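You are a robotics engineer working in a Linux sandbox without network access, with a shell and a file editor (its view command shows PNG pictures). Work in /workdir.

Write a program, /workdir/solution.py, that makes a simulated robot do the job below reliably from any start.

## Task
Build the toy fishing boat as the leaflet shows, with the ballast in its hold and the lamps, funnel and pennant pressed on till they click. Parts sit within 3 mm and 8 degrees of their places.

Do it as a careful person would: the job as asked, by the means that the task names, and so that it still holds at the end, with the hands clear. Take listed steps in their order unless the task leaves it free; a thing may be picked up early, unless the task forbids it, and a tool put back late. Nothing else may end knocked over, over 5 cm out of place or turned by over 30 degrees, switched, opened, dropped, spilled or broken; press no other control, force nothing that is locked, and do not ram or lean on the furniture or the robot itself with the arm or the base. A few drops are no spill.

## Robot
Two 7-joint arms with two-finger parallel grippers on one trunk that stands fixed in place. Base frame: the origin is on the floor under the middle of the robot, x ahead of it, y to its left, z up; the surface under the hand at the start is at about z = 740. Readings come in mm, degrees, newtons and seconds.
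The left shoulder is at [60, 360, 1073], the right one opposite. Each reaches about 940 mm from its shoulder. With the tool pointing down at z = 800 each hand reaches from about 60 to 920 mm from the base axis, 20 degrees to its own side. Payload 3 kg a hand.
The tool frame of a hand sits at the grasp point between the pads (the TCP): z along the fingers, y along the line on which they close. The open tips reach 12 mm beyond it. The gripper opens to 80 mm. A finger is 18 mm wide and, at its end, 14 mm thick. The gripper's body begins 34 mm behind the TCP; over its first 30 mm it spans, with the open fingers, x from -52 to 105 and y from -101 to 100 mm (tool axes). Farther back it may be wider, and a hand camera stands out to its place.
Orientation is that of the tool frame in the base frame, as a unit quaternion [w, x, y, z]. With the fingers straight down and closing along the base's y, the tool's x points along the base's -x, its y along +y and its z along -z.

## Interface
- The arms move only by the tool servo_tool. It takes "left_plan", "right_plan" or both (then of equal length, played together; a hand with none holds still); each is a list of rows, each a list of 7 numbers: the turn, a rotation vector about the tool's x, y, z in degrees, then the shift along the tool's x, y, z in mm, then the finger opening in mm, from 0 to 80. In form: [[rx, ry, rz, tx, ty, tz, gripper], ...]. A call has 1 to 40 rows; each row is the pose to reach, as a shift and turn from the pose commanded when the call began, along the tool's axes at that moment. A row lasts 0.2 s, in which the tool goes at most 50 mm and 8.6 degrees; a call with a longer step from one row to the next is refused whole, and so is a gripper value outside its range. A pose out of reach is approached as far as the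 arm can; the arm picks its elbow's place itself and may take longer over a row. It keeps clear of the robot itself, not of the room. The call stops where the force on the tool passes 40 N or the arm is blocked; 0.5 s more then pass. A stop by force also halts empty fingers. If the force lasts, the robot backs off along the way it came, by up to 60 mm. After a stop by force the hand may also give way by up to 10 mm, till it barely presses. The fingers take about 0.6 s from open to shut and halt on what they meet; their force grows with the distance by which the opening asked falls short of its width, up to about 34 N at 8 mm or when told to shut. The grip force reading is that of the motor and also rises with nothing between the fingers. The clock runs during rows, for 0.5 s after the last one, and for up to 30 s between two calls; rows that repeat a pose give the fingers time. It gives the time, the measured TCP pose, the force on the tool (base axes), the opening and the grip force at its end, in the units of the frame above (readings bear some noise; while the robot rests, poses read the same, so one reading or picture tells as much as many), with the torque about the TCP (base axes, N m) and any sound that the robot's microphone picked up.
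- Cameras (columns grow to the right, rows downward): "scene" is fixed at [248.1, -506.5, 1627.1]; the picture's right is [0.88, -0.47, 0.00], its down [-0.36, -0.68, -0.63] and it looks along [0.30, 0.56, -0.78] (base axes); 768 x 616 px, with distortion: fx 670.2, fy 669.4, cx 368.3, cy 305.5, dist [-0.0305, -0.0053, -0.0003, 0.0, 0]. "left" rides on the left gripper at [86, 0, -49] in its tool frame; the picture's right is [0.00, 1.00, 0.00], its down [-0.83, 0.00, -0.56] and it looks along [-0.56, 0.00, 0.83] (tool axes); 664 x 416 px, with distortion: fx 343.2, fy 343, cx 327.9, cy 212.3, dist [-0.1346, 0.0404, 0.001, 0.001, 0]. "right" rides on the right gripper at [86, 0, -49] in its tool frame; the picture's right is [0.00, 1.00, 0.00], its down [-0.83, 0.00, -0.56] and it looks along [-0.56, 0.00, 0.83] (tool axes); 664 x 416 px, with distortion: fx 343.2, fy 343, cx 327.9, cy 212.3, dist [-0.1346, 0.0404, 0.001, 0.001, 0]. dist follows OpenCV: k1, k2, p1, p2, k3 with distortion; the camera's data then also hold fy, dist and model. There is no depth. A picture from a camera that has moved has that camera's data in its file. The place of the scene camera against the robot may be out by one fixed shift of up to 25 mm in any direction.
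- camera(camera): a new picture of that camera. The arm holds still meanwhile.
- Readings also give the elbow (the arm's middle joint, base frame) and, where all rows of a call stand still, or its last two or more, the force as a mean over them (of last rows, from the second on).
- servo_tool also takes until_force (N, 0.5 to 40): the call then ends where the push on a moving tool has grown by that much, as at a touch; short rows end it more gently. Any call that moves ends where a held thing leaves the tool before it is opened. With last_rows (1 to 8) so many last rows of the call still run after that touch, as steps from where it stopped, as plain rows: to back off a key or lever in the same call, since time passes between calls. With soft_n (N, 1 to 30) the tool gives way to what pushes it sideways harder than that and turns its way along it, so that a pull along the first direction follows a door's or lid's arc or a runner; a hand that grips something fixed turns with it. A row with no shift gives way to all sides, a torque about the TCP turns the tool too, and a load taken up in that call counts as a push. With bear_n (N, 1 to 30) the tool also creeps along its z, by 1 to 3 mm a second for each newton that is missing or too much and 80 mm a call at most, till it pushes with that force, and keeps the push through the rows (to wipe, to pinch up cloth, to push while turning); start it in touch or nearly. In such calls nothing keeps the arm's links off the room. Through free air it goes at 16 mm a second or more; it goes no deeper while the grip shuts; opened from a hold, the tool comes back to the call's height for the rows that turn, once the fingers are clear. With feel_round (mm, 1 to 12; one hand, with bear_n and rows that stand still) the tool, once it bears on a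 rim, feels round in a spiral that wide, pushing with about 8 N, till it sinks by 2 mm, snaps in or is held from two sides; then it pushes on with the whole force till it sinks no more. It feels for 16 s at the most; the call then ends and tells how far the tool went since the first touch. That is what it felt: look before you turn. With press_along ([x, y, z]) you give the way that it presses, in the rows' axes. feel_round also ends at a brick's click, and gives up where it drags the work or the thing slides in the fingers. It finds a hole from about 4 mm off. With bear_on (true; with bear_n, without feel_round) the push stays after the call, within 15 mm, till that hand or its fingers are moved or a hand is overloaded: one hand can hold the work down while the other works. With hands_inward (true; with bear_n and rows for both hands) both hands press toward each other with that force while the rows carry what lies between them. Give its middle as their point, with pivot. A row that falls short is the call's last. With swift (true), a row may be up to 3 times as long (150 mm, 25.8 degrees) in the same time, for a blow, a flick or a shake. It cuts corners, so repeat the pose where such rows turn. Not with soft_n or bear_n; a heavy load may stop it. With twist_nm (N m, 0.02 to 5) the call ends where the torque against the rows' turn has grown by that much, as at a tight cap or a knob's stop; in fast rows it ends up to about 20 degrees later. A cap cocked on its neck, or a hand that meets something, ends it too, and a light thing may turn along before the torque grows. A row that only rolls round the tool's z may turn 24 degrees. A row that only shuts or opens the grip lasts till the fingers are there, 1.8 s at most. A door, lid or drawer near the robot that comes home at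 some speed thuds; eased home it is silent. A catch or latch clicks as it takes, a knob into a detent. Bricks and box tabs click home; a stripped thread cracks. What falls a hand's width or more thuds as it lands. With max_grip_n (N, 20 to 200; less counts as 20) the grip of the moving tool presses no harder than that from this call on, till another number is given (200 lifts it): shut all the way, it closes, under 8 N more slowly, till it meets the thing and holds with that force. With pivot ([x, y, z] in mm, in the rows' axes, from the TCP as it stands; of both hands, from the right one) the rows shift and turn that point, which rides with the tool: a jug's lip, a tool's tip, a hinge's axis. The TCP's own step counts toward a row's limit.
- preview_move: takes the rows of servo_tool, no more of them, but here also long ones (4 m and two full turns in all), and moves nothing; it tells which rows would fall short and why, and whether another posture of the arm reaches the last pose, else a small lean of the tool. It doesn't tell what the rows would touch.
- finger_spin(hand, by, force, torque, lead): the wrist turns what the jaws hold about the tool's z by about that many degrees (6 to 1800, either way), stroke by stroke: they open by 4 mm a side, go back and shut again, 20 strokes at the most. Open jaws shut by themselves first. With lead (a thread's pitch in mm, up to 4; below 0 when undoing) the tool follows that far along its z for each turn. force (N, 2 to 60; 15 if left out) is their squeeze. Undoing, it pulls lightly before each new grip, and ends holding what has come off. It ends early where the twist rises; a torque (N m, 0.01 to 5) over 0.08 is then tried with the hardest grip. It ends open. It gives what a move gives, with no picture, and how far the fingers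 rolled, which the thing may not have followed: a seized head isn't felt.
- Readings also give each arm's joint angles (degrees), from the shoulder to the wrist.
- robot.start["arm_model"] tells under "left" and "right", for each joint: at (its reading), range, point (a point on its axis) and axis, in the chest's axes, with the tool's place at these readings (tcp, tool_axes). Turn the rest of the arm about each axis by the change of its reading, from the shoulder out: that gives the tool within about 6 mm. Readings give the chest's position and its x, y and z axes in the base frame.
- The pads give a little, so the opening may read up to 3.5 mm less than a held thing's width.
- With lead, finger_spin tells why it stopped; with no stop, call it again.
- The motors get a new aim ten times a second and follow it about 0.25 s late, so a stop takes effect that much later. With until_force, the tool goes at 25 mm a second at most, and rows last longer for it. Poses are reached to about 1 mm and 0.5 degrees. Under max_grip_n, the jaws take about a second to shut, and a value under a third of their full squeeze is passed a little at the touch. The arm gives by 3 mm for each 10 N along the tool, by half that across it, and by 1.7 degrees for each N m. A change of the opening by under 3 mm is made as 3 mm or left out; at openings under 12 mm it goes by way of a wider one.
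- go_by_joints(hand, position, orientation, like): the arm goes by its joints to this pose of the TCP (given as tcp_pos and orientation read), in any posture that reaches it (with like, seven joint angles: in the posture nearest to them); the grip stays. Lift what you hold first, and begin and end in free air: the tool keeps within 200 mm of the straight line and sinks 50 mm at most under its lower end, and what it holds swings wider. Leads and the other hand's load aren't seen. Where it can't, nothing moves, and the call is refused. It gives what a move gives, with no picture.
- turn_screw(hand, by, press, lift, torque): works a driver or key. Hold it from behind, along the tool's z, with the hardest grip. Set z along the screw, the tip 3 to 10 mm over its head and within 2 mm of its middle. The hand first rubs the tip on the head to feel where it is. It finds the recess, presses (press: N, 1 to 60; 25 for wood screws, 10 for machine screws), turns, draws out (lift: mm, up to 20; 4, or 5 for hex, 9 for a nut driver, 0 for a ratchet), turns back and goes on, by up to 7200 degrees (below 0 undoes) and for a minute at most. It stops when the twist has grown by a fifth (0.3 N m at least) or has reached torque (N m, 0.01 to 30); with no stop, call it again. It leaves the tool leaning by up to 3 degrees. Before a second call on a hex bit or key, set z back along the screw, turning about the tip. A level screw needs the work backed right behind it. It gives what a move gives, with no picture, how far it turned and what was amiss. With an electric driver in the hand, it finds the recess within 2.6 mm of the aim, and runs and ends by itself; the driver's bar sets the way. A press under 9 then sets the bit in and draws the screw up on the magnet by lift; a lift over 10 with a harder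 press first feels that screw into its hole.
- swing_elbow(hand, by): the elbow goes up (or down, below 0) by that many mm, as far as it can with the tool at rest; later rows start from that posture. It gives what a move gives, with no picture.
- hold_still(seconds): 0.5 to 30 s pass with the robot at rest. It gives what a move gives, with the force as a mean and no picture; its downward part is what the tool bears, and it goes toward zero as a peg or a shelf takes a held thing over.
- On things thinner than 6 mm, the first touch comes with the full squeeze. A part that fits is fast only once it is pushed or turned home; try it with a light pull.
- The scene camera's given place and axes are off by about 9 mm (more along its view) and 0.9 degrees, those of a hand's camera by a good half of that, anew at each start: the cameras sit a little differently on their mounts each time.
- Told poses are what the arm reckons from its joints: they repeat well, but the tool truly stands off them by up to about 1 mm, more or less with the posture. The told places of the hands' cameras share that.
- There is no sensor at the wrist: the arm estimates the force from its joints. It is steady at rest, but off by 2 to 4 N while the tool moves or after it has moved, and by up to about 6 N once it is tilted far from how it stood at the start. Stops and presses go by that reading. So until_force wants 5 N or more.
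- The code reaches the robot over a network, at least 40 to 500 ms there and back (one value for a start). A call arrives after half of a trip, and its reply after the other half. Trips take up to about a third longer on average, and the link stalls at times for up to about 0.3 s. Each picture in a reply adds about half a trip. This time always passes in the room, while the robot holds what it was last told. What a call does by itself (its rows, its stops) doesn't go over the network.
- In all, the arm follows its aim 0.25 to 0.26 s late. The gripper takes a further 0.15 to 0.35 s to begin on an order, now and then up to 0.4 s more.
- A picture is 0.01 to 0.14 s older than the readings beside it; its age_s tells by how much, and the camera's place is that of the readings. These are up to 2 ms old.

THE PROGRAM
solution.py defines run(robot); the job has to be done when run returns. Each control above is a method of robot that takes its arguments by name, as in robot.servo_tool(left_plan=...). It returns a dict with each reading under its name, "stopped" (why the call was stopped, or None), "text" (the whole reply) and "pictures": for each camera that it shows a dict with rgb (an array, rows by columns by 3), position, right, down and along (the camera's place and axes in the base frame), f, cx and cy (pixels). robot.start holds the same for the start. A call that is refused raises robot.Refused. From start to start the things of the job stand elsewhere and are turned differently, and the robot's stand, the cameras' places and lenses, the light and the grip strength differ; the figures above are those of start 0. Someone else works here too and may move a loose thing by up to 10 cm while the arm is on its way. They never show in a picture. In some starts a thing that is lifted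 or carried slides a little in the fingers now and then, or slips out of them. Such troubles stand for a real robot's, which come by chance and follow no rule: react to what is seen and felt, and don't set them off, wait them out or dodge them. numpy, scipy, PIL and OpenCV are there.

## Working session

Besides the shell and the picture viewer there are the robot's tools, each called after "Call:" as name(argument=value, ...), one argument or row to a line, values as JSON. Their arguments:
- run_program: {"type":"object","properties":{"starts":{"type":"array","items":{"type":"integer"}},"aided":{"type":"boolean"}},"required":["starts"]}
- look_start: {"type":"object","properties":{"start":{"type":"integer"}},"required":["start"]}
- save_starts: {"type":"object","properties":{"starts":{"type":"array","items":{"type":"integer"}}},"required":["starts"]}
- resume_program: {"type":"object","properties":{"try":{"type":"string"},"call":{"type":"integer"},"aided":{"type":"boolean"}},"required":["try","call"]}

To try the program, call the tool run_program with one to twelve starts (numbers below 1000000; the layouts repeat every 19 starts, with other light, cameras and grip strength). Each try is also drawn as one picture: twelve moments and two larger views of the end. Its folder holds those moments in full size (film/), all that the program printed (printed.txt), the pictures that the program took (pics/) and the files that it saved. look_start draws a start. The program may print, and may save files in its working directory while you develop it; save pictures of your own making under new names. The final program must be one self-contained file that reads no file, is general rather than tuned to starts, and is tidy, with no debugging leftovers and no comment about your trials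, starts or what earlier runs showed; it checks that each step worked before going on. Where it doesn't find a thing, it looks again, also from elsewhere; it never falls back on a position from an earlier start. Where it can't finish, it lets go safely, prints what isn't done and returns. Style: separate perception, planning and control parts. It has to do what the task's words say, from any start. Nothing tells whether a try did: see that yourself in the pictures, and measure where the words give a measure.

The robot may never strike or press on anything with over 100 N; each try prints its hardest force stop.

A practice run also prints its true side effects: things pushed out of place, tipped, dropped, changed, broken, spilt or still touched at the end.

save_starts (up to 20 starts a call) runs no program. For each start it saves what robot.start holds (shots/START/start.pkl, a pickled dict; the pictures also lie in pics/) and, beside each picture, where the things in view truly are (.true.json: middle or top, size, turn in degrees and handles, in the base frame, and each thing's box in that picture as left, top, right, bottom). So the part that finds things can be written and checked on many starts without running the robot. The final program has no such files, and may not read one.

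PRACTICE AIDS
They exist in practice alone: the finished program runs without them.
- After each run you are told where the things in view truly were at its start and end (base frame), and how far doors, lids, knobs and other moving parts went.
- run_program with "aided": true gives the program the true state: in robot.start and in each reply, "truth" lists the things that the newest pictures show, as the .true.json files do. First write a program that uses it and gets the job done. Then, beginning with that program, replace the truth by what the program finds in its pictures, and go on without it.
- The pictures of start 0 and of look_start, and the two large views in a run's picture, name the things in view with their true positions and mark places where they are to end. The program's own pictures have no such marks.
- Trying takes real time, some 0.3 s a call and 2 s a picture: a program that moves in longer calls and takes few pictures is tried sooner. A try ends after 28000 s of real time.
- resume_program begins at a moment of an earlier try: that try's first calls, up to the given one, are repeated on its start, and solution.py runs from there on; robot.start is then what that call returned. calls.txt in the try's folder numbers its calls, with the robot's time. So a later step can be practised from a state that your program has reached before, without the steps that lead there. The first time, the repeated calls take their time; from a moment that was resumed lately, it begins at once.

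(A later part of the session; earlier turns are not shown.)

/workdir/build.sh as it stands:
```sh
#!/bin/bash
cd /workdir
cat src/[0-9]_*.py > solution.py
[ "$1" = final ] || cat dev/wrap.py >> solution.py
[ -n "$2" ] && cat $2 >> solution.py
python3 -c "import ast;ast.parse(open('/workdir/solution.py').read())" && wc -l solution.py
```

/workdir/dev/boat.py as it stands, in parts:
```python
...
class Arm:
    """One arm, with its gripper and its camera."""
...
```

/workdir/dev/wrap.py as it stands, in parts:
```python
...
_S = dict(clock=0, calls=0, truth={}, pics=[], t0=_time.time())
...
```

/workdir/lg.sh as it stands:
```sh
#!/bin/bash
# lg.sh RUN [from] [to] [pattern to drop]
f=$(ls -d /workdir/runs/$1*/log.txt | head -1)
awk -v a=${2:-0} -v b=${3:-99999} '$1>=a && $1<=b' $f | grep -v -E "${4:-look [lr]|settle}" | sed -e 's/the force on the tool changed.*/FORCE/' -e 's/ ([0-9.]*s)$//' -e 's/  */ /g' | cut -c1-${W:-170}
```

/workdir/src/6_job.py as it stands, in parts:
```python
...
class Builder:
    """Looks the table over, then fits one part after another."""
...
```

View /workdir/v/m1010.png

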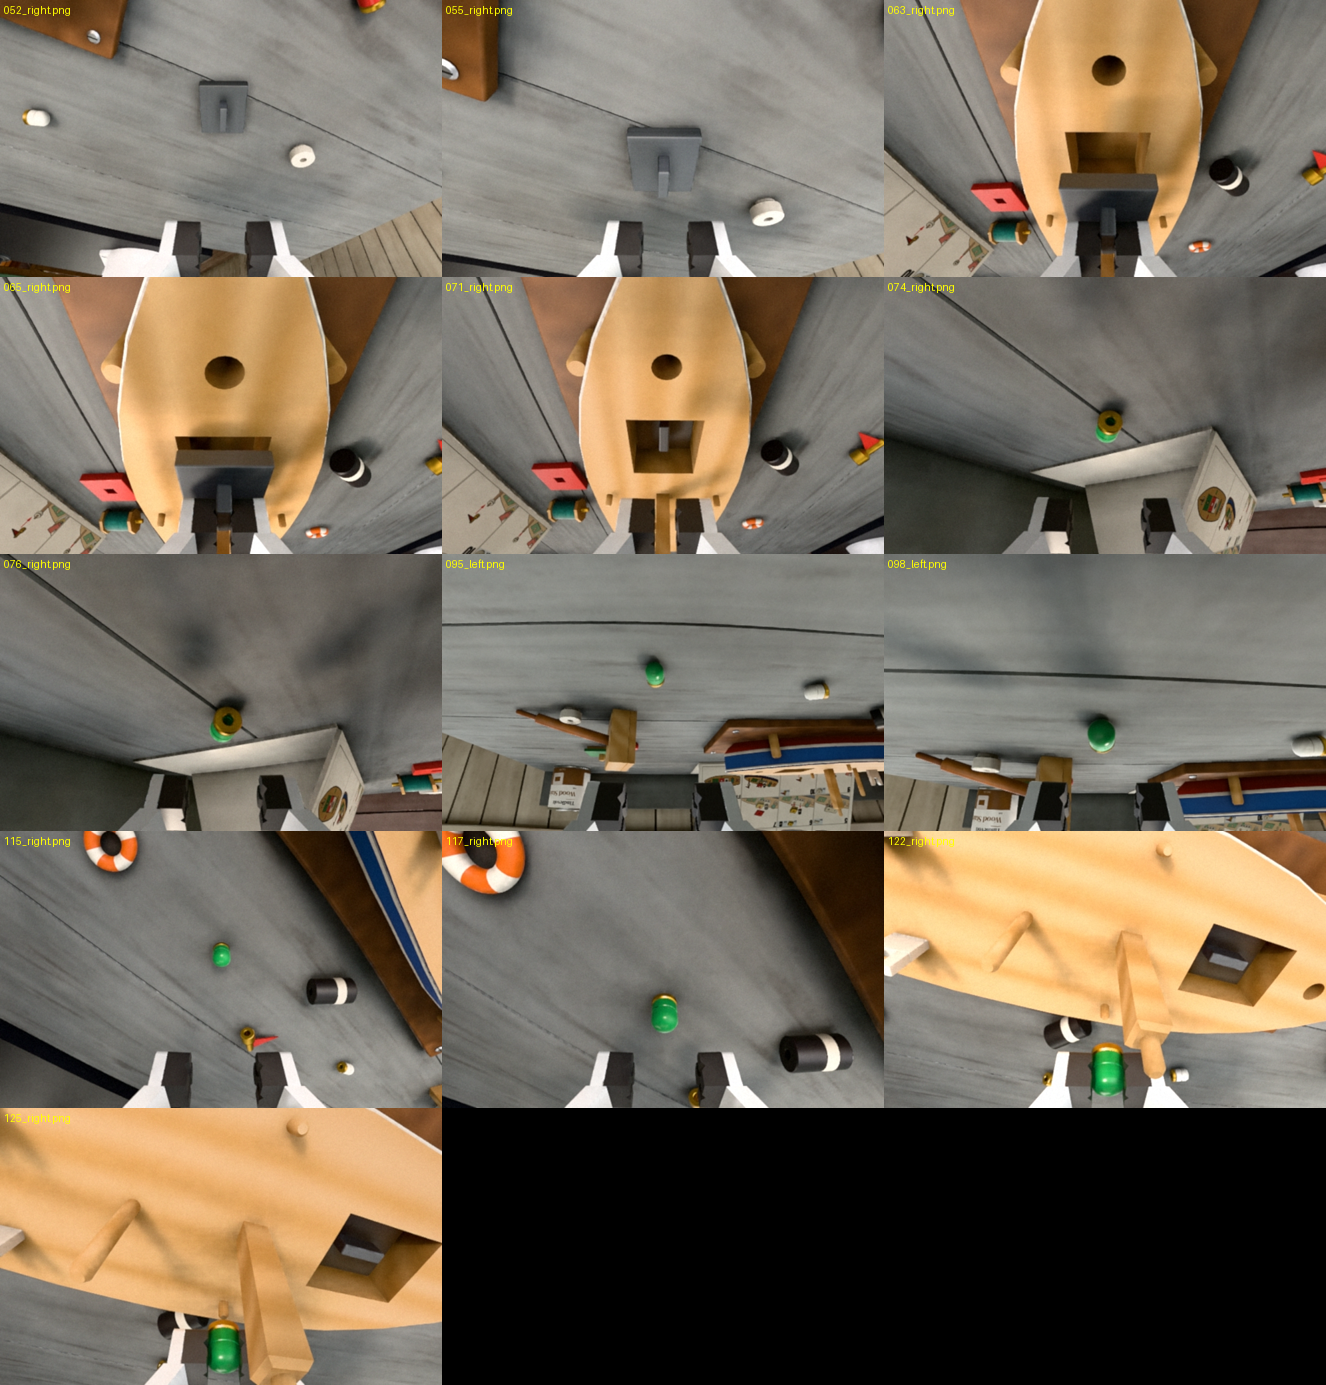

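```bash
cd /workdir; sed -n 330,606p src/3_perception.py
```

```text
        here = [settle(shape, climbed, near, blockers, colour, 4 + size / 10)]
        if 0.15 < here[0].merit < 0.65:
            on_spot = pose(spot - apply(climbed, middle)) @ climbed
            here.append(settle(shape, on_spot, near, blockers, colour, 8 + size / 5))
        this_way = best_of(here).pose
        for centre in (shape.middle, middle)[:1 + (best_of(here).merit < 0.65)] if alike in (1, 2) else ():
            other_way = spread_out(this_way, centre, NEIGHBOURS[:1], [180 / alike])[0, 0]
            here.append(settle(shape, other_way, near, blockers, colour, 4 + size / 10))
        found += here
    return best_of(found)


def unlevel(part, level, views, blockers):
    """The best sighting of a part that leans on something, from a level guess at its pose."""
    shape, chance, found = part.shape, np.random.default_rng(0), []
    near = views_of(apply(level, shape.middle), views, blockers, 4)

    def fittest(poses, most):
        return poses[np.argsort(-colour_gain(shape, poses, near))[:most]]

    def scattered(placed, number, shifts, lean, yaw):
        middle = apply(placed, shape.middle)
        yaws, leans = chance.uniform(-yaw, yaw, number), chance.normal(0, (lean, lean, 0), (number, 3))
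        places = middle + chance.normal(0, shifts, (number, 3))
        return np.array([placed] + [pose(place, axes @ rot('z', angle)) @ pose(-middle) @ placed
                                    for place, axes, angle in zip(places, turn(leans), yaws)])

    starts = [raised(level, 4), *fittest(scattered(raised(level, 8), 1200, (4, 4, 7), 22, 180), 8)] if near else ()
    for placed in starts:
        for scale in (1, 1, 0.6, 0.6, 0.3):
            placed = fittest(scattered(placed, 50, 2 * scale, 8 * scale, 12 * scale), 1)[0]
        for _ in range(2):
            placed, edges = fit(shape, placed, near, (6, 6, 6, 15, 15, 15), blockers,
                                pose(apply(placed, shape.middle)), (10, 6, 4, 2.5, 1.5))
        placed, sunk = part.righted(placed), TABLE_Z - apply(placed, shape.corners)[:, 2].min()
        if sunk < 6:
            found.append(Sighting(raised(placed, max(sunk, 0)), 0.8 * edges,
                                  *likeness(shape, placed, near, blockers, part.colours[0])))
    return best_of(found)


def find_leaflet(views):
    shifts = [(x, y, 0) for x, y in product(range(660, 1040, 20), range(-400, 450, 40))]
    poses = spread_out(pose(TABLE_Z * UP), np.zeros(3), shifts, range(-20, 21, 5))
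    gains = colour_gain(PAGE, poses, views)
    starts = [climb(PAGE, poses[i, gains[i].argmax()], np.zeros(3), views, 12, 2)
              for i in np.argsort(-gains.max(1))[:3]]
    return settle(PAGE, best_of(settle(PAGE, start, views, [], reach=16) for start in starts).pose, views, [], reach=12)


def find_clutter(views, blockers):
    """Points that fill the space over whatever is neither table nor a known thing."""
    x, y = np.meshgrid(np.arange(480, 1200, 8.0), np.arange(-900, 900, 8.0), indexing='ij')
    ground = np.stack([x, y, np.full(x.shape, TABLE_Z)], -1)
    seen, bare = np.zeros(x.shape), np.zeros(x.shape)
    for view in views:
        pixels, shown = view.pixels(ground, blockers)
        seen, bare = seen + shown, np.maximum(bare, shown * view.match(pixels, COLOURS.index('table')))
    taken = cv2.morphologyEx(np.uint8((seen > 0) & (bare < 0.3)), cv2.MORPH_OPEN, np.ones((6, 6)))
    rim = ground[(taken > cv2.erode(taken, np.ones((3, 3))))]
    return (rim[:, None] + np.arange(0, 260, 16)[:, None] * UP).reshape(-1, 3)


def find_in_hand(part, grip, hold, view):
    """An upright part's pose in the tool's frame, sought from where it was gripped and from where it may have slid."""
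    gripped = view.tool @ hold
    ahead = unit(np.cross(view.tool[:3, 1], gripped[:3, 2]))
    pivot = pose(apply(gripped, grip.point), np.array([ahead, np.cross(gripped[:3, 2], ahead), gripped[:3, 2]]).T)
    spins = (0, -3, 3, -7, 7) if part.turns and not grip.across and grip.around[2] else (0,)
    lean = 1.5 if part.name == 'mast' else 0.1

    def attempt(shift, spin, slide=0, swing=None):
        start = pivot @ pose((shift, 0, -slide), rot('y', swing or 0) @ rot('z', spin)) @ inv(pivot) @ gripped
        spread = (0.7, 0.3, 1 if slide else 0.12, lean, lean if swing is None else 2, 0.6 * len(spins))
        placed, found = fit(part.shape, start, [view], spread, [], pivot, (6, 4, 2.5, 1.5))
        off = twist_of(inv(pivot) @ placed @ inv(gripped) @ pivot)
        oddness = 0.02 * off[0] ** 2 + 0.1 * bool(slide) + 0.06 * (swing is not None) + abs(off[4:]) @ (0.012, 0.008)
        return found - oddness, off[5], Sighting(inv(view.tool) @ placed, found)

    merit, spin, best = max((attempt(*how) for how in product((0, -1, 1, -2, 2), spins)), key=itemgetter(0))
    shows_swing = part.turns or np.ptp(part.shape.corners[:, 2]) > 25      # a squat round part does not
    swings = (None, -8, -3, 3, 8) if shows_swing else (None,)
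    others = product((0,), (spin,), (0, 2, 4, 6, 9), swings) if merit < 0.85 else ()
    return max([(merit, spin, best)] + [attempt(*how) for how in others], key=itemgetter(0))[2]


def seating(part, goal, views, blockers):
    """A part's pose against its goal, as a twist; None unless the views show it down on its seat, and not cocked."""
    def attempt(height, lean):
        start = goal @ pose(height * UP, turn(lean))
        seen, edges = fit(part.shape, start, views, (1.5, 1.5, 1.5, 3, 3, 4), blockers, reaches=(8, 5, 3, 2, 1.5))
        return edges - (0.11 if norm(lean) > 20 else 0.18 * bool(height)), seen

    ways = [way for way in NEIGHBOURS if norm(way) < 1.1]
    seated, perched = (0, np.zeros(3)), (part.lead, np.zeros(3))
    cocked = [(height, lean * way) for height, lean in ((3.5, 7), (0.6 * part.lead, 30)) for way in ways]
    edges, seen = max((attempt(*guess) for guess in (seated, perched, *cocked)), key=itemgetter(0))
    if part.name == 'ballast':      # in the shade of the hold it looks black
        shown = likeness(BALLAST_IN_HOLD, seen, views, blockers)[0] > 0.03
    else:
        shown = likeness(part.shape, seen, views, blockers)[0] > 0.45 and edges > 0.5
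    off = twist_of(inv(goal) @ seen)
    lean = abs(off[3]) if part.rolls > 1 else norm(off[3:5])
    return off if shown and norm(off[:2]) < 3.8 and abs(off[2]) < 2.3 and lean < 4.5 else None


def around(point, reach):
    return (point[0] - reach, point[0] + reach), (point[1] - reach, point[1] + reach)


class Scene:
    """What is known of the things in the room."""
    AREA = ((270, 950), (-640, 700))     # as much of the table as the hands can reach

    def __init__(self):
        self.fixed = {}     # the hull, its stand, the leaflet and the mast's block: their poses by their shapes
        self.loose = {}     # the poses of loose parts
        self.fitted = {}    # the poses of fitted parts, on the hull
        self.tumbled = set()    # the parts that may have fallen
        self.clutter = np.zeros((0, 3))

    @property
    def hull(self):
        return self.fixed[HULL]

    def things(self, without=None):
        things = list(self.fixed.items()) + [(part.shape, placed) for part, placed in self.loose.items()]
        things += [(part.shape, self.hull @ placed) for part, placed in self.fitted.items()]
        return [(shape, placed) for shape, placed in things if shape is not without]

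    def blockers(self, without=None):
        return [solid for shape, placed in self.things(without) for solid in moved_solids(placed, shape.solids)]

    def obstacles(self, without=None):
        """Points on everything that stands about, each with the room to be added to it."""
        rooms = {LEAFLET: 10, STAND: 2}
        clouds = [(apply(placed, shape.cloud), rooms.get(shape, 0)) for shape, placed in self.things(without)]
        return np.vstack([np.c_[cloud, np.full(len(cloud), room)] for cloud, room in clouds + [(self.clutter, 8)]])

    def seat(self, part):
        if part.on_mast:
            return self.hull @ self.fitted[self.mast] @ pose(part.seat)
        return self.hull @ pose(part.seat)

    @property
    def mast(self):
        return next(part for part in self.fitted if part.name == 'mast')

    def find_hull(self, views):
        hull = search(HULL, 'wood', [pose((TABLE_Z + DECK_HEIGHT) * UP)], 1, views, self.AREA, [])
        leaflet = find_leaflet(views)
        sightings = {HULL: hull, STAND: hull, LEAFLET: leaflet}
        self.fixed.update({shape: found.pose for shape, found in sightings.items() if found.merit > 0.3})
        return HULL in self.fixed

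    def calibrate(self, views):
        """Learns how the cameras sit on their mounts from many views of the hull; tells how well these agree."""
        hull, found = fit(HULL, self.hull, views, (8, 8, 0.7, 0.1, 0.1, 3), [],
                          reaches=(32, 24, 24, 16, 16, 16, 10, 10, 6, 4, 3, 2, 1.5, 1.5), calibrate=True)
        self.fixed.update({HULL: hull, STAND: hull})
        return found

    def take_stock(self, parts, views):
        """Finds the parts, the larger ones first so that they aren't taken for smaller ones."""
        self.find_block(views, self.AREA)
        for part in sorted(parts, key=lambda part: -len(part.shape.skin) * part.shape.spacing ** 2):
            self.note_loose(part, self.on_table(part, views, self.AREA))
        self.clutter = find_clutter(views, self.blockers())

    def find_block(self, views, area):
        block = search(BLOCK, 'wood', [pose(TABLE_Z * UP)], 4, views, area, self.blockers(BLOCK))
        if block.merit > SURE:
            self.fixed[BLOCK] = block.pose

    def on_table(self, part, views, area, height=TABLE_Z):
        """The best sighting of a part in an area of the table, or of another level."""
        rests = [raised(rest, height) for rest in part.rests[:None if part in self.tumbled else 1 + len(part.sides)]]
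        if part.name == 'mast' and height == TABLE_Z:
            self.find_block(views, area)
            rests[0] = raised(rests[0], BLOCK_FLOOR)
        found = []
        for colour in part.colours:
            if best_of(found).merit < 0.7:
                found.append(search(part.shape, colour, rests, part.turns, views, area, self.blockers(part.shape)))
        return best_of(found)

    def note_loose(self, part, sighting, least=SURE):
        if sighting.merit > least:
            self.loose[part] = sighting.pose
        return sighting.merit > least

    def find_fallen(self, part, views, area):
        """Searches an area for a part that may lie on the stand or the boat, too, and may lean."""
        blockers, found = self.blockers(part.shape), [self.on_table(part, views, area)]
        if found[0].edges < 0.8 or found[0].colours < 0.6:
            tops = {TABLE_Z + STAND_TOP, self.hull[2, 3], self.seat(part)[2, 3] + part.lead / 2}
            tops |= {self.hull[2, 3] + apply(placed, other.shape.corners)[:, 2].max()
                     for other, placed in self.fitted.items() if other.name in ('deck house', 'wheelhouse', 'roof')}
            found += [self.on_table(part, views, area, top) for top in tops]
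            found += [unlevel(part, level.pose, views, blockers) for level in found if level.merit > 0.1]
            others = cKDTree(self.obstacles(part.shape)[:, :3])
            found[1:] = [one for one in found[1:] if others.query(apply(one.pose, part.shape.cloud))[0].min() < 7]
        return self.note_loose(part, best_of(found))

    def recognise(self, part, views):
        """Refines a loose part's pose, or finds it anew nearby; tells whether the newest view shows it."""
        blockers, known = self.blockers(part.shape), self.loose[part]
        flat = norm(twist_of(inv(known) @ part.settled(known))) < 2.5
        found = settle(part.shape, known, views, blockers, part.colours[0], 8, 0.25 if flat else 3)
        newest = settle(part.shape, found.pose, views[-1:], blockers, part.colours[0], 2)
        if newest.edges < 0.85 or part in self.tumbled:
            other = self.on_table(part, views[-1:], around(apply(known, part.shape.middle), 130))
            if other.weight > 1.07 * newest.weight and self.note_loose(part, other, max(SURE, newest.merit - 0.1)):
                del views[:-1]
                return True
        idle_spin = 0 if part.turns else twist_of(inv(known) @ found.pose)[5]
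        self.loose[part] = found.pose @ pose(axes=rot('z', -idle_spin))
        return newest.merit > SURE or newest.edges > 0.65

    def refresh(self, view, besides):
        """Follows up the other loose parts if they aren't where this view should show them."""
        for part, placed in list(self.loose.items()):
            middle, blockers = apply(placed, part.shape.middle), self.blockers(part.shape)
            if part is not besides and view.pixels(apply(placed, part.shape.corners), blockers)[1].mean() > 0.7:
                if likeness(part.shape, placed, [view], blockers)[0] < 0.25:
                    self.note_loose(part, self.on_table(part, [view], around(middle, 150)), 0.62)

    def track_boat(self, views):
        """Refines the hull's pose by its own edges and those of the parts on it; tells whether the views show it."""
        boat, others = Shape().join(HULL, np.eye(4)), []
        for part, placed in self.fitted.items():
            if part.name in ('net drum', 'mast') or part.on_mast:
                others += moved_solids(self.hull @ placed, part.shape.solids)
            else:
                boat.join(part.shape, placed)
        level = pose(np.r_[self.hull[:2, 3], TABLE_Z + DECK_HEIGHT], rot('z', heading(self.hull[:3, 0])))
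        near, far = (fit(boat, level, views, (shift, shift, 0.2, 0.03, 0.03, 0.3 * shift), others, reaches=reaches)
                     for shift, reaches in ((1, (6, 4, 2.5, 1.5)), (6, (24, 16, 16, 10, 6, 4, 2.5, 1.5))))
        hull, found = far if far[1] > near[1] + 0.04 else near
        if found > 0.4:
            self.fixed[HULL] = hull
        return found > 0.4

    def track_mast(self, views):
        """Refines how the mast leans and is turned in its hole; tells whether the views show it."""
        mast, rig = self.mast, Shape().join(self.mast.shape, np.eye(4))
        riders = [part for part in self.fitted if part.on_mast]
        for part in riders:
            rig.join(part.shape, pose(part.seat))
        solids = [solid for part, placed in self.fitted.items() if part is not mast and not part.on_mast
                  for solid in moved_solids(self.hull @ placed, part.shape.solids)]
        solids += moved_solids(self.hull, HULL.solids)
        spins = (0, -4, 4, -9, 9, -16, 16) if any(part.turns for part in riders) else (0,)
        spread = (0.3, 0.3, 0.1, 2, 2, len(spins) - 0.99)
        placed, found = max((fit(rig, self.hull @ pose(mast.seat, rot('z', spin)), views, spread, solids,
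                                 reaches=(16, 10, 6, 4, 2.5, 1.5)) for spin in spins), key=itemgetter(1))
        if found > 0.4:
            self.fitted[mast] = inv(self.hull) @ placed
            self.fitted.update({part: self.fitted[mast] @ pose(part.seat) for part in riders})
        return found > 0.4

    def confirm(self, part, goal, views):
        """Notes a part as fitted if the views show it on its seat, turned as the goal is. The boat may have slid."""
        on_hull = inv(self.hull) @ goal
        for _ in range(2):
            goal = self.hull @ on_hull
            off = seating(part, goal, views, self.blockers(part.shape))
            if off is not None:
                self.note_fitted(part, goal @ pose(axes=rot('z', off[5])))
            if part in self.fitted or not self.track_boat(views):
                break
        return part in self.fitted

    def note_fitted(self, part, goal):
        self.fitted[part] = inv(self.hull) @ (goal if part.turns else self.seat(part))
        self.loose.pop(part, None)
```

```bash
cd /workdir; cat > dev/stop110.py <<'E'

_inst = Builder.install
def _install(s, part):
    if _S['calls'] > 75: raise KeyError('cut')
    return _inst(s, part)
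Builder.install = _install
_play = Arm.play
def _pl(s, path, **o):
    _S.setdefault('paths', []).append(dict(call=_S['calls'], side=s.side, joints=s.joints.copy(), tool=s.tool.copy(), path=[p.copy() for p in path], opening=s.opening))
    _pickle.dump(_S['paths'], open('paths.pkl', 'wb'))
    return _play(s, path, **o)
Arm.play = _pl
E
./build.sh dev dev/stop110.py
```

```text
2170 solution.py
```

Call:
run_program(
  starts=[1010],
  aided=true,
)

```text
start 1010: the program ran to its end; ended at 268 s after 103 calls; force stops 0; side effects: none; picture: runs/041_start1010/film.png
truly, at the start (base frame, mm): ballast weight middle [526.0, -332.0, 750.0], turned 26.0 degrees; hatch cover middle [702.0, -430.0, 751.0], turned -89.0 degrees; deck house middle [655.0, 260.0, 752.0], turned -139.0 degrees; wheelhouse middle [529.0, 259.0, 753.0], turned -167.0 degrees; wheelhouse roof middle [730.0, 12.0, 744.0], turned -173.0 degrees; net drum middle [743.0, 87.0, 755.0], turned 98.0 degrees; toy lifebuoy middle [453.0, 165.0, 745.0], turned 3.0 degrees; mast middle [730.0, -278.0, 809.0], turned -56.0 degrees; lookout tub middle [512.0, -430.0, 747.0], turned 93.0 degrees; roof lamp middle [445.0, -181.0, 747.0], turned -73.0 degrees; port lamp middle [647.0, -368.0, 747.0], turned 64.0 degrees; starboard lamp middle [887.0, -266.0, 747.0], turned 49.0 degrees; ship funnel middle [493.0, -42.0, 752.0], turned -43.0 degrees; pennant middle [403.0, -53.0, 745.0], turned -32.0 degrees; toy hull middle [610.0, -50.0, 809.0], turned -90.0 degrees; mast block middle [730.0, -278.0, 754.0], turned -56.0 degrees
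truly, at the end (base frame, mm): ballast weight middle [610.0, -118.0, 779.0], turned -90.0 degrees; hatch cover middle [702.0, -430.0, 751.0], turned -89.0 degrees; deck house middle [655.0, 260.0, 752.0], turned -139.0 degrees; wheelhouse middle [529.0, 259.0, 753.0], turned -167.0 degrees; wheelhouse roof middle [730.0, 12.0, 744.0], turned -173.0 degrees; net drum middle [743.0, 87.0, 755.0], turned 98.0 degrees; toy lifebuoy middle [453.0, 165.0, 745.0], turned 3.0 degrees; mast middle [730.0, -278.0, 809.0], turned -56.0 degrees; lookout tub middle [512.0, -430.0, 747.0], turned 93.0 degrees; roof lamp middle [445.0, -181.0, 747.0], turned -73.0 degrees; port lamp middle [647.0, -368.0, 747.0], turned 64.0 degrees; starboard lamp middle [568.0, -56.0, 807.0], turned -157.0 degrees; ship funnel middle [493.0, -42.0, 752.0], turned -43.0 degrees; pennant middle [403.0, -53.0, 745.0], turned -32.0 degrees; toy hull middle [610.0, -50.0, 809.0], turned -90.0 degrees; mast block middle [730.0, -278.0, 754.0], turned -56.0 degrees
Traceback (most recent call last):
  File "solution.py", line 2150, in run
    try: _run(_Robot(robot))
         ~~~~^^^^^^^^^^^^^^^
  File "solution.py", line 2081, in run
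    missing = [part.name for part in Builder(robot).build()]
                                     ~~~~~~~~~~~~~~~~~~~~^^
  File "solution.py", line 1767, in build
    if all(self.install(part) for part in self.parts):
       ~~~^^^^^^^^^^^^^^^^^^^^^^^^^^^^^^^^^^^^^^^^^^^
  File "solution.py", line 1767, in <genexpr>
    if all(self.install(part) for part in self.parts):
           ~~~~~~~~~~~~^^^^^^
  File "solution.py", line 2162, in _install
    if _S['calls'] > 75: raise KeyError('cut')
                         ^^^^^^^^^^^^^^^^^^^^^
KeyError: 'cut'

calls 103 pictures 27 clock 268.1 real 163
```

```bash
cd /workdir; cp dev/final_v1.py solution.py; W=230 ./lg.sh 041 36 103; echo; awk '$1>=30 && $1<=100' runs/041_start1010/calls.txt | tr '\n' ';'
```

```text
 36 102.7 servo l 14 [419.6, 428.0, 1183.7] F [0.2, 0.1, -1.3] w 80.2 q [-30 -37 15 135 9 80 -19] el 278
 36 102.7 opening ballast gap 14.0 [ 9.4 14.1 25. 25. ] [ 9.4 14.1 25. 25. ] [ 9.4 14.1 25. 25. ]
 36 102.7 route right to [ 544.9 -323.1 866.3] y-154 t-12 rows 43 top 1178 room 18 
 37 108.3 servo r 24 [513.1, -350.6, 1178.3] F [-1.0, 1.2, -0.9] w 19.8 q [ -3 -14 5 117 -2 85 -153] el -352
 38 112.8 servo r 20 [544.4, -323.9, 865.9] F [-2.6, 0.2, -0.1] w 19.8 q [ 2 14 3 132 -7 45 -195] el -349
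 39 112.8 recognise ballast True [ 526.8 -331.43 740. ] ERR [0.81 0.58 0. ] tilt 0/0 yaw 26.0/26
 40 114.7 servo r 4 [531.9, -329.2, 797.9] F [0.4, 1.8, -1.2] w 19.8 q [ 1 22 3 134 -9 36 -194] el -350
 41 114.7 recognise ballast True [ 526.77 -331.19 739.89] ERR [ 0.79 0.82 -0.11] tilt 0/0 yaw 26.0/26
 42 118.2 servo r 13 7.0 [526.5, -331.8, 763.8] F [-0.4, 0.4, 2.1] w 19.8 q [ 2 27 2 134 -11 32 -193] el -349
 43 119.6 servo r 2 [526.5, -331.9, 763.7] F [-0.3, 0.1, 2.3] w 5.7 q [ 2 27 2 134 -11 32 -193] el -349
 44 121.2 servo r 5 [526.1, -332.2, 783.5] F [0.3, 0.4, -0.5] w 5.7 q [ 1 24 3 134 -11 34 -193] el -351
 44 121.2 route right to [ 609.7 -117.1 842.9] y90 t-12 rows 29 top 843 room 11 
 45 126.8 servo r 24 [560.3, -243.9, 844.0] F [-0.7, 1.2, -0.3] w 5.7 q [ 12 17 0 135 26 28 -102] el -323
 46 128.6 servo r 6 [609.0, -117.4, 843.8] F [-1.1, -0.2, 0.1] w 5.7 q [ 23 27 0 119 22 31 -87] el -276
 47 128.6 find_in_hand ballast e0.83 GERR [0.32 0.38 0.06] tilt 0/0 yaw -90.0/-90 change [-0.21 0.01 0.04] [-0.03 0. -0.15] ERR [0.31 0.6 0.06] tilt 0/0 yaw -90.0/-90
 47 128.6 track_boat True [610.12 -49.82 797.02] -89.96 
 48 130.3 servo r 3 [610.3, -118.1, 826.2] F [-0.9, 0.7, -1.5] w 5.7 q [ 22 29 0 118 23 29 -87] el -273
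 49 130.3 find_in_hand ballast e0.84 GERR [ 0.44 0.97 -0.36] tilt 0/0 yaw -90.0/-90 change [ 0.21 0.01 -0.06] [-0.01 0. -0.04] ERR [ 0.43 0.75 -0.35] tilt 0/0 yaw -90.0/-90
 49 130.3 track_boat True [610.09 -49.65 796.99] -89.97 
 50 136.2 servo r 24 7.0 [610.4, -118.4, 792.7] F [-0.1, 0.7, 1.7] w 5.7 q [ 21 34 2 117 24 26 -88] el -269 stopped in row 24 (right hand): FORCE
 50 136.2 insert ballast True [ 0.4 -0.85 0.15]
 50 136.2 opening ballast gap 3.6 [-0.6 -0.8 0.2 9.4] [-0.6 -0.8 0.4 9.5] [ 0. -0.2 0.4 9.5]
 51 138.4 servo r 2 [610.6, -117.3, 793.3] F [-2.0, 1.4, 2.9] w 9.9 q [ 21 34 2 117 24 26 -88] el -269
 52 140.2 servo r 6 [610.4, -129.1, 846.2] F [-0.5, 1.8, 1.6] w 9.9 q [ 21 26 1 120 22 31 -87] el -283
 53 140.2 confirm ballast True [ 0.01 1.27 -0.46 -0.07 0.32 0.01] ERR [-0.87 1.35 -0. ] tilt 0/0 yaw -90.0/-90
 53 140.2 route right to [ 861.1 -306.4 847.3] y57 t-30 rows 28 top 1180 room 18 
 53 140.2 route right to [ 412. -327.7 776.4] y147 t-30 rows 27 top 886 room 2 
 53 140.2 route left to [ 376.1 -304.5 852. ] y-33 t-24 rows 37 top 1152 room 18 
 53 140.2 route left to [443.3 51.5 778.7] y-150 t50 rows 26 top 799 room 11 
 53 140.2 route right to [450. 55.4 860.5] y-135 t-0 rows 44 top 1180 room 18 
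 53 140.2 route right to [568.1 -55.7 843.5] y-165 t-0 rows 14 top 843 room 11 
 53 140.2 next_move == starboard lamp right cost 19.3 w14 [ 889.6 -262.3 756.4] y57 t-30 > [ 412. -327.7 756.4] y147 t-30 final False
 53 140.2 opening starboard lamp gap 14.0 [ 0.9 5. 17.6 17. ] [ 0.9 5. 17.6 18.9] [ 0.9 5. 17.6 20.4]
 53 140.2 route right to [ 861.1 -306.4 847.3] y57 t-30 rows 15 top 887 room 18 
 54 148.7 servo r 16 [860.9, -306.0, 848.2] F [-0.1, -0.3, 1.0] w 27.7 q [ 0 56 0 70 37 43 -82] el -358
 55 148.7 recognise starboard lamp True [ 881.47 -272.48 747.01] ERR [0.78 1.15 0.01] tilt 91/90 yaw 49.0/-133
 56 150.3 servo r 4 [878.5, -275.5, 787.0] F [-1.6, -2.3, -0.3] w 27.7 q [ 4 66 0 62 38 36 -74] el -338
 57 150.3 recognise starboard lamp True [ 881.4 -272.34 747.05] ERR [0.72 1.29 0.05] tilt 91/90 yaw 49.0/51
 58 154.0 servo r 14 7.0 [889.6, -262.1, 757.5] F [0.3, -1.9, 1.9] w 27.7 q [ 4 74 0 52 36 38 -72] el -335
 59 155.3 servo r 2 [889.6, -262.2, 757.5] F [0.2, -2.0, 1.9] w 12.9 q [ 4 74 0 52 36 38 -72] el -335
 60 156.9 servo r 5 [890.6, -262.7, 778.0] F [-1.3, -2.4, 1.2] w 12.9 q [ 4 71 0 54 36 39 -72] el -335
 60 156.9 route right to [ 411.7 -327.5 777.1] y147 t-30 rows 33 top 928 room 3 
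 61 163.0 servo r 24 [410.2, -324.6, 927.9] F [-3.3, -1.1, 0.8] w 12.9 q [ -2 -9 0 150 19 60 -148] el -360
 62 165.6 servo r 10 [411.7, -327.2, 778.4] F [-0.3, -1.0, 1.2] w 12.9 q [ 2 19 -2 145 23 45 -168] el -356
 63 168.8 servo r 14 5 [411.7, -328.0, 757.5] F [-0.8, -0.9, 0.5] w 12.9 q [ 1 22 -1 144 25 42 -170] el -357 stopped in row 13 (right hand): FORCE
 63 168.8 opening starboard lamp gap 14.0 [ 1.5 5.7 18.2 25. ] [ 1.6 5.7 18.2 25. ] [ 1.6 5.7 18.2 25. ]
 64 170.3 servo r 2 [411.7, -328.0, 757.5] F [-0.8, -0.9, 0.5] w 27.0 q [ 1 22 -1 144 25 42 -170] el -357
 65 172.3 servo r 7 [434.9, -342.0, 805.4] F [-0.5, -1.8, 0.0] w 27.0 q [ 0 17 -3 141 21 51 -167] el -363
 65 172.3 route left to [ 376.3 -303.9 852. ] y-33 t-24 rows 37 top 1152 room 18 
 65 172.3 route left to [443.3 51.5 778.7] y-150 t50 rows 26 top 799 room 11 
 65 172.3 route right to [450. 55.4 860.5] y-135 t-0 rows 44 top 1180 room 18 
 65 172.3 route right to [568.1 -55.7 843.5] y-165 t-0 rows 14 top 843 room 11 
 65 172.3 next_move == starboard lamp left cost 12.7 w14 [ 412.1 -327.2 756.1] y-33 t-24 > [443.3 51.5 758.7] y-150 t50 final False
 65 172.3 route right to [ 420. -430. 1180.] y-0 t0 rows 39 top 1180 room 18 
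 66 179.8 servo r 24 [427.1, -378.6, 1180.0] F [-1.1, -0.1, 1.9] w 27.0 q [ -9 -24 2 125 8 95 -93] el -349
 67 183.6 servo r 16 [419.4, -430.1, 1180.3] F [0.9, 1.7, -0.8] w 27.0 q [-28 -36 13 136 8 80 -19] el -286
 67 183.6 opening starboard lamp gap 14.0 [ 0.9 5.3 18.6 25. ] [ 0.9 5.3 18.6 25. ] [ 0.9 5.3 18.6 25. ]
 67 183.6 route left to [ 376.3 -303.9 852. ] y-33 t-24 rows 37 top 1155 room 18 ELBOW
 68 189.1 servo l 19 [406.1, 194.7, 896.8] F [0.8, 0.9, 0.3] w 27.7 q [ -8 -12 38 163 23 20 -1] el 309
 69 190.0 swing l 0 [406.0, 194.6, 896.8] F [0.7, 0.7, 0.1] w 27.7 q [ -8 -12 38 163 23 20 -1] el 309 left hand out of reach, approached as far as the arm can: row 1
 69 190.0 route left to [ 376.3 -303.9 852. ] y-33 t-24 rows 19 top 897 room 18 ELBOW
 70 193.0 servo l 10 [390.5, -69.7, 895.7] F [-0.5, 1.2, 1.1] w 27.7 q [ 5 17 45 136 -46 22 66] el 290
 71 194.2 swing l 0 [390.4, -69.9, 895.8] F [-0.3, 1.2, 1.3] w 27.7 q [ 18 14 32 137 -37 19 60] el 274 left hand out of reach, approached as far as the arm can: row 1
 71 194.2 route left to [ 376.3 -303.9 852. ] y-33 t-24 rows 10 top 896 room 18 
 72 197.0 servo l 11 [376.6, -303.7, 852.1] F [1.2, -0.9, 1.8] w 27.7 q [ 46 44 22 94 -54 32 70] el 139
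 73 197.0 recognise starboard lamp True [ 423. -333.42 747. ] ERR [-2.49 0.67 -0. ] tilt 90/90 yaw 56.0/-120
 74 199.1 servo l 4 [399.7, -318.9, 788.6] F [-0.4, 1.2, 1.5] w 27.7 q [ 49 55 18 84 -55 31 72] el 113
 75 199.1 recognise starboard lamp True [ 422.82 -333.86 747.04] ERR [-2.44 0.59 0.04] tilt 90/90 yaw 56.0/-123
 76 203.3 servo l 14 7.0 [412.5, -325.9, 756.3] F [0.1, 0.9, 0.7] w 27.7 q [ 49 61 18 78 -55 30 68] el 105
 77 204.7 servo l 2 [412.5, -325.9, 756.3] F [0.5, 0.7, 0.5] w 12.9 q [ 49 61 18 78 -55 30 68] el 105
 78 206.3 servo l 5 [412.3, -326.1, 776.3] F [0.0, 0.7, 0.5] w 12.9 q [ 49 59 18 80 -55 30 68] el 110
 79 207.3 swing l 0 [412.1, -326.1, 776.2] F [1.2, 0.6, 0.7] w 12.9 q [ 53 57 12 81 -47 28 64] el 102 left hand out of reach, approached as far as the arm can: row 1
 79 207.3 route left to [443.7 51.7 779.3] y-150 t50 rows 26 top 799 room 11 
 80 212.9 servo l 24 [444.4, 35.2, 800.8] F [-0.3, -0.6, 0.0] w 12.9 q [ 48 26 4 132 -81 50 -23] el 199
 81 214.1 servo l 3 [446.1, 51.0, 780.3] F [-0.1, 0.9, 1.8] w 12.9 q [ 48 29 3 132 -84 51 -24] el 191
 82 217.5 servo l 14 5 [445.7, 51.7, 758.3] F [0.1, 2.1, 3.8] w 12.9 q [ 48 32 3 130 -86 51 -23] el 180
 82 217.5 opening starboard lamp gap 14.0 [ 2.6 5.6 14.8 20.1] [ 2.6 5.6 14.8 20.1] [ 2.6 5.6 14.8 20.1]
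 83 218.9 servo l 2 [445.7, 51.8, 757.3] F [-0.2, 0.0, 1.2] w 27.7 q [ 48 33 3 130 -86 51 -23] el 180
 84 220.9 servo l 7 [409.5, 30.6, 792.6] F [-0.4, 0.7, -1.3] w 27.7 q [ 50 27 6 134 -79 54 -25] el 190
 84 220.9 route right to [450.7 55.6 860.5] y-135 t0 rows 44 top 1180 room 18 
 84 220.9 route right to [568.1 -55.7 843.5] y-165 t-0 rows 14 top 843 room 11 
 84 220.9 next_move == starboard lamp right cost 0.2 w14 [450.7 55.6 755.5] y-135 t0 > [568.1 -55.7 812.5] y-165 t-0 final True
 84 220.9 route left to [ 420. 430. 1180.] y-0 t0 rows 42 top 1180 room 18 
 85 227.6 servo l 24 [414.3, 182.9, 1180.1] F [-0.4, 0.1, -1.1] w 27.7 q [ 43 -38 -3 143 -34 67 -42] el 450
 86 232.0 servo l 19 [421.2, 430.7, 1179.5] F [0.1, -0.5, -0.7] w 27.7 q [ 16 -38 -21 136 -13 80 1] el 425
 87 233.5 go_by l 0 [419.7, 429.8, 1180.1] F [0.0, -0.3, 0.6] w 27.7 q [ -7 -35 -3 136 -2 79 -9] el 352
 87 233.5 opening starboard lamp gap 14.0 [ 2.9 7.7 22.3 25. ] [ 2.9 7.7 22.3 25. ] [ 2.9 7.7 22.3 25. ]
 87 233.5 route right to [450.7 55.6 860.5] y-135 t0 rows 44 top 1180 room 18 
 88 239.1 servo r 24 [443.5, -77.0, 1179.2] F [-0.8, 0.2, 0.1] w 27.0 q [ 18 -16 17 119 4 76 -131] el -341
 89 243.9 servo r 21 [451.2, 54.5, 858.5] F [0.9, -0.9, -0.4] w 27.0 q [ 28 24 19 123 -13 36 -169] el -244
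 90 243.9 recognise starboard lamp True [447.21 53.58 740. ] ERR [-0.79 0.59 -0.1 ] tilt 0/0 yaw -128.0/-150
 91 245.9 servo r 4 [446.7, 52.1, 790.9] F [0.4, 2.5, 0.5] w 27.0 q [ 30 32 16 122 -18 28 -166] el -225
 92 245.9 recognise starboard lamp True [447.3 53.63 739.97] ERR [-0.7 0.63 -0.13] tilt 0/0 yaw -128.0/-150
 93 249.7 servo r 14 7.0 [447.3, 53.1, 756.5] F [-1.2, 1.4, -2.1] w 27.0 q [ 31 37 14 120 -20 25 -164] el -213
 94 251.1 servo r 2 [447.3, 53.1, 756.5] F [-1.2, 1.3, -2.5] w 13.3 q [ 31 37 14 121 -20 25 -164] el -213
 95 252.7 servo r 5 [447.2, 52.5, 776.2] F [-0.1, 1.8, -0.1] w 13.3 q [ 30 34 16 122 -19 27 -165] el -220
 95 252.7 route right to [568.5 -55.6 844.1] y-165 t-0 rows 14 top 844 room 11 
 96 256.5 servo r 15 [568.7, -56.9, 844.9] F [-1.3, 0.4, -1.2] w 13.3 q [ 22 27 9 118 -7 35 -160] el -268
 97 256.5 find_in_hand starboard lamp e0.88 GERR [-0.56 1.21 0.59] tilt 0/0 yaw -157.0/180 change [1.38 0.06 0.01] [-0. 0. 0.] ERR [0.78 1.51 0.58] tilt 0/0 yaw -157.0/180
 97 256.5 track_boat True [610.52 -49.01 797.14] -89.81 
 98 258.0 servo r 3 [567.3, -55.9, 827.2] F [-1.3, 0.8, 0.0] w 13.3 q [ 22 29 9 118 -8 33 -159] el -264
 99 258.0 find_in_hand starboard lamp e0.83 GERR [-0.66 1.02 -0.14] tilt 0/0 yaw -157.0/-180 change [1.69 0.01 0.03] [ 0. -0. -0.] ERR [ 0.98 1.46 -0.16] tilt 0/0 yaw -157.0/-180
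 99 258.0 track_boat True [610.56 -49. 797.13] -89.81 
 100 262.0 servo r 15 7.0 [567.8, -56.1, 814.9] F [0.4, 2.0, 0.5] w 13.3 q [ 22 31 9 118 -8 32 -159] el -261 stopped in row 14 (right hand): FORCE
 100 262.0 insert starboard lamp True [0.9 0.41 1.51]
 101 264.3 servo r 22 18 [567.7, -56.3, 813.9] F [0.9, 0.2, -0.8] w 13.3 q [ 22 31 9 118 -8 32 -159] el -261 heard: snap stopped in row 9 (right hand): FORCE
 101 264.3 opening starboard lamp gap 14.0 [ 3.9 4.2 16.6 23.5] [ 3.9 4.2 16.6 23.5] [ 3.9 4.2 16.6 23.5]
 102 265.9 servo r 2 [566.9, -55.8, 813.6] F [1.4, 1.6, 0.3] w 28.1 q [ 22 31 9 118 -8 32 -159] el -262
 103 268.1 servo r 8 [566.6, -56.3, 869.2] F [0.2, 1.6, 0.5] w 28.1 q [ 20 24 11 118 -7 38 -160] el -275
 103 268.1 PRINT Traceback (most recent call last):
 103 268.1 PRINT Traceback (most recent call last):
 103 268.1 PRINT calls 103 pictures 27 clock 268.1 real 163

30 67.0 s servo_tool;31 67.1 s camera;32 68.1 s swing_elbow;33 72.3 s servo_tool;34 72.4 s camera;35 99.4 s servo_tool;36 102.7 s servo_tool;37 108.3 s servo_tool;38 112.8 s servo_tool;39 112.9 s camera;40 114.7 s servo_tool;41 114.8 s camera;42 118.2 s servo_tool;43 119.6 s servo_tool;44 121.2 s servo_tool;45 126.8 s servo_tool;46 128.6 s servo_tool;47 128.7 s camera;48 130.3 s servo_tool;49 130.4 s camera;50 136.2 s servo_tool;51 138.4 s servo_tool;52 140.2 s servo_tool;53 140.3 s camera;54 148.7 s servo_tool;55 148.7 s camera;56 150.3 s servo_tool;57 150.4 s camera;58 154.0 s servo_tool;59 155.3 s servo_tool;60 156.9 s servo_tool;61 163.0 s servo_tool;62 165.6 s servo_tool;63 168.8 s servo_tool;64 170.3 s servo_tool;65 172.3 s servo_tool;66 179.8 s servo_tool;67 183.6 s servo_tool;68 189.1 s servo_tool;69 190.0 s swing_elbow;70 193.0 s servo_tool;71 194.2 s swing_elbow;72 197.0 s servo_tool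;73 197.1 s camera;74 199.1 s servo_tool;75 199.2 s camera;76 203.3 s servo_tool;77 204.7 s servo_tool;78 206.3 s servo_tool;79 207.3 s swing_elbow;80 212.9 s servo_tool;81 214.1 s servo_tool;82 217.5 s servo_tool;83 218.9 s servo_tool;84 220.9 s servo_tool;85 227.6 s servo_tool;86 232.0 s servo_tool;87 233.5 s go_by_joints;88 239.1 s servo_tool;89 243.9 s servo_tool;90 243.9 s camera;91 245.9 s servo_tool;92 245.9 s camera;93 249.7 s servo_tool;94 251.1 s servo_tool;95 252.7 s servo_tool;96 256.5 s servo_tool;97 256.6 s camera;98 258.0 s servo_tool;99 258.1 s camera;100 262.0 s servo_tool;
```

```bash
cd /workdir; cat t53.py | head -40; cat dev_common.py | head -40; ls runs/041_start1010; ls shots | head -30 | tr '\n' ' '; grep -h "route" runs/03[678]*/log.txt | awk '{for(i=1;i<=NF;i++) if($i=="room") print $(i+1)}' | sort -n | uniq -c | tr '\n' ';'
```

```text
from dev_common import *
B=load(); R=Run(B,sys.argv[1]); c=max(k for k in R.P if k<=int(sys.argv[2])); sc=R.scene(c); st=int(sys.argv[1].split('start')[1])%19
s0=pickle.load(open(f'shots/{st}/start.pkl','rb')); chest=B.pose(s0['chest position'],np.array(s0['chest axes']).T)
pl=B.Planner({s:B.Kinematics(s0['arm_model'][s],chest) for s in B.SIDES},sc); p=R.K[sys.argv[3]]; T=sc.loose[p]
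def yt(T): return f"{T[:3,3].round()} y{B.heading(-T[:3,0]):.0f} t{np.degrees(np.arcsin(T[2,0])):.0f}"
for d in ((0,0),(2,0),(4,0),(8,0),(0,3),(3,3),(0,-3),(12,0)):
    sc.loose[p]=B.pose((*d,0))@T; t=time.time(); m=pl.next_move(p)
    print(d,m and (m.side,round(m.cost,1),yt(m.pick),pl.kinematics[m.side].solve(m.pick[None])[0].round()),f'{time.time()-t:.0f}s',flush=True)
import os
os.environ['OMP_NUM_THREADS']=os.environ['OPENBLAS_NUM_THREADS']='1'
import sys,pickle,time,json
import numpy as np, cv2
np.set_printoptions(suppress=True,linewidth=220,precision=2)
import glob
def load(n=9):
    src=''.join(open(f).read() for f in sorted(glob.glob('/workdir/src/[0-9]_*.py'))[:n])
    import os; open(f'/workdir/dev/boat{os.getpid()}.tmp','w').write(src); os.replace(f'/workdir/dev/boat{os.getpid()}.tmp','/workdir/dev/boat.py'); sys.dont_write_bytecode=True; sys.path.insert(0,'/workdir/dev'); import boat; return boat
NAMES={'ballast':'ballast weight','lifebuoy':'toy lifebuoy','funnel':'ship funnel','roof':'wheelhouse roof'}
def true_pose(B,part,t):
    c=np.array(t['centre']); 
    if t['tilt']<45: T=B.pose(c,B.rot('z',t['yaw']))
    elif part.name=='pennant':
        R=part.rests[1][:3,:3]; R=B.rot('z',t['yaw']-B.heading(R[:,0]))@R; T=B.pose(c,R)
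    else:
        R=part.rests[1][:3,:3]; R=B.rot('z',t['yaw']-B.heading(R[:,2]))@R; T=B.pose(c,R)
    return T@B.pose(-part.shape.middle)

def views_of(B,S,start,cams=None):
    if cams is None:
        cal=pickle.load(open('/workdir/dev/cal.pkl','rb'))[start]
        cams={'left':B.Camera(cal[1]),'right':B.Camera(cal[2])}
    return [B.View(s['pic'],cams[s['side']],s['o'][s['side']+'_width']) for s in S],cams
def overlay(B,v,items,scale=2,crop=None,pad=15,gam=1.0):
    U=[]
    for shape,T in items:
        e,_=shape.visible_edges(B.apply(np.linalg.inv(T),v.eye)); uv,ok=v.pixels(B.apply(T,e[:,:3]),[]); U.append(uv[ok])
    uv=np.concatenate(U)
    if crop is None and len(uv): crop=(int(max(0,uv[:,0].min()-pad)),int(max(0,uv[:,1].min()-pad)),int(min(664,uv[:,0].max()+pad)),int(min(416,uv[:,1].max()+pad)))
    if crop is None or crop=='all': crop=(0,0,664,416)
    im=(255*(v.rgb[crop[1]:crop[3],crop[0]:crop[2],::-1]/255)**gam).astype(np.uint8)
    im=cv2.resize(im,None,fx=scale,fy=scale,interpolation=cv2.INTER_CUBIC if scale>1 else cv2.INTER_AREA)
    for p in (uv-crop[:2]+.5)*scale-.5: cv2.circle(im,(int(p[0]*16),int(p[1]*16)),12,(255,0,255),-1,cv2.LINE_AA,4)
    return im

class Run:
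    def __init__(s,B,name):
        s.B=B; s.dir=sorted(glob.glob(f'/workdir/runs/{name}*'))[0]; s.P={p['call']:p for p in pickle.load(open(s.dir+'/pics.pkl','rb'))}; s.K={p.name:p for p in B.kit()}
        s.cams={}; F=[f[:-4] for f in sorted(glob.glob(s.dir+'/pics/*.png'),key=lambda f:int(f.split('/')[-1].split('_')[0])) if '/000_' not in f]; s.F=dict(zip(s.P,F[-len(s.P):]))
calls.txt
film
film.png
log.txt
paths.pkl
pics
pics.pkl
printed.txt
solution.py
0 1 10 11 12 13 14 15 16 17 18 2 3 4 5 6 7 8 9       1 1;      2 2;     10 3;      2 4;      7 5;      8 6;     18 7;     13 8;     16 9;     12 10;   1211 11;     14 12;      3 13;      6 14;     10 15;     11 16;      9 17;   2135 18;
```

Call:
save_starts(
  starts=[1010],
)

```text
shots/1010: start.pkl, pics/000_scene.true.json, pics/000_right.true.json, pics/000_left.true.json
```

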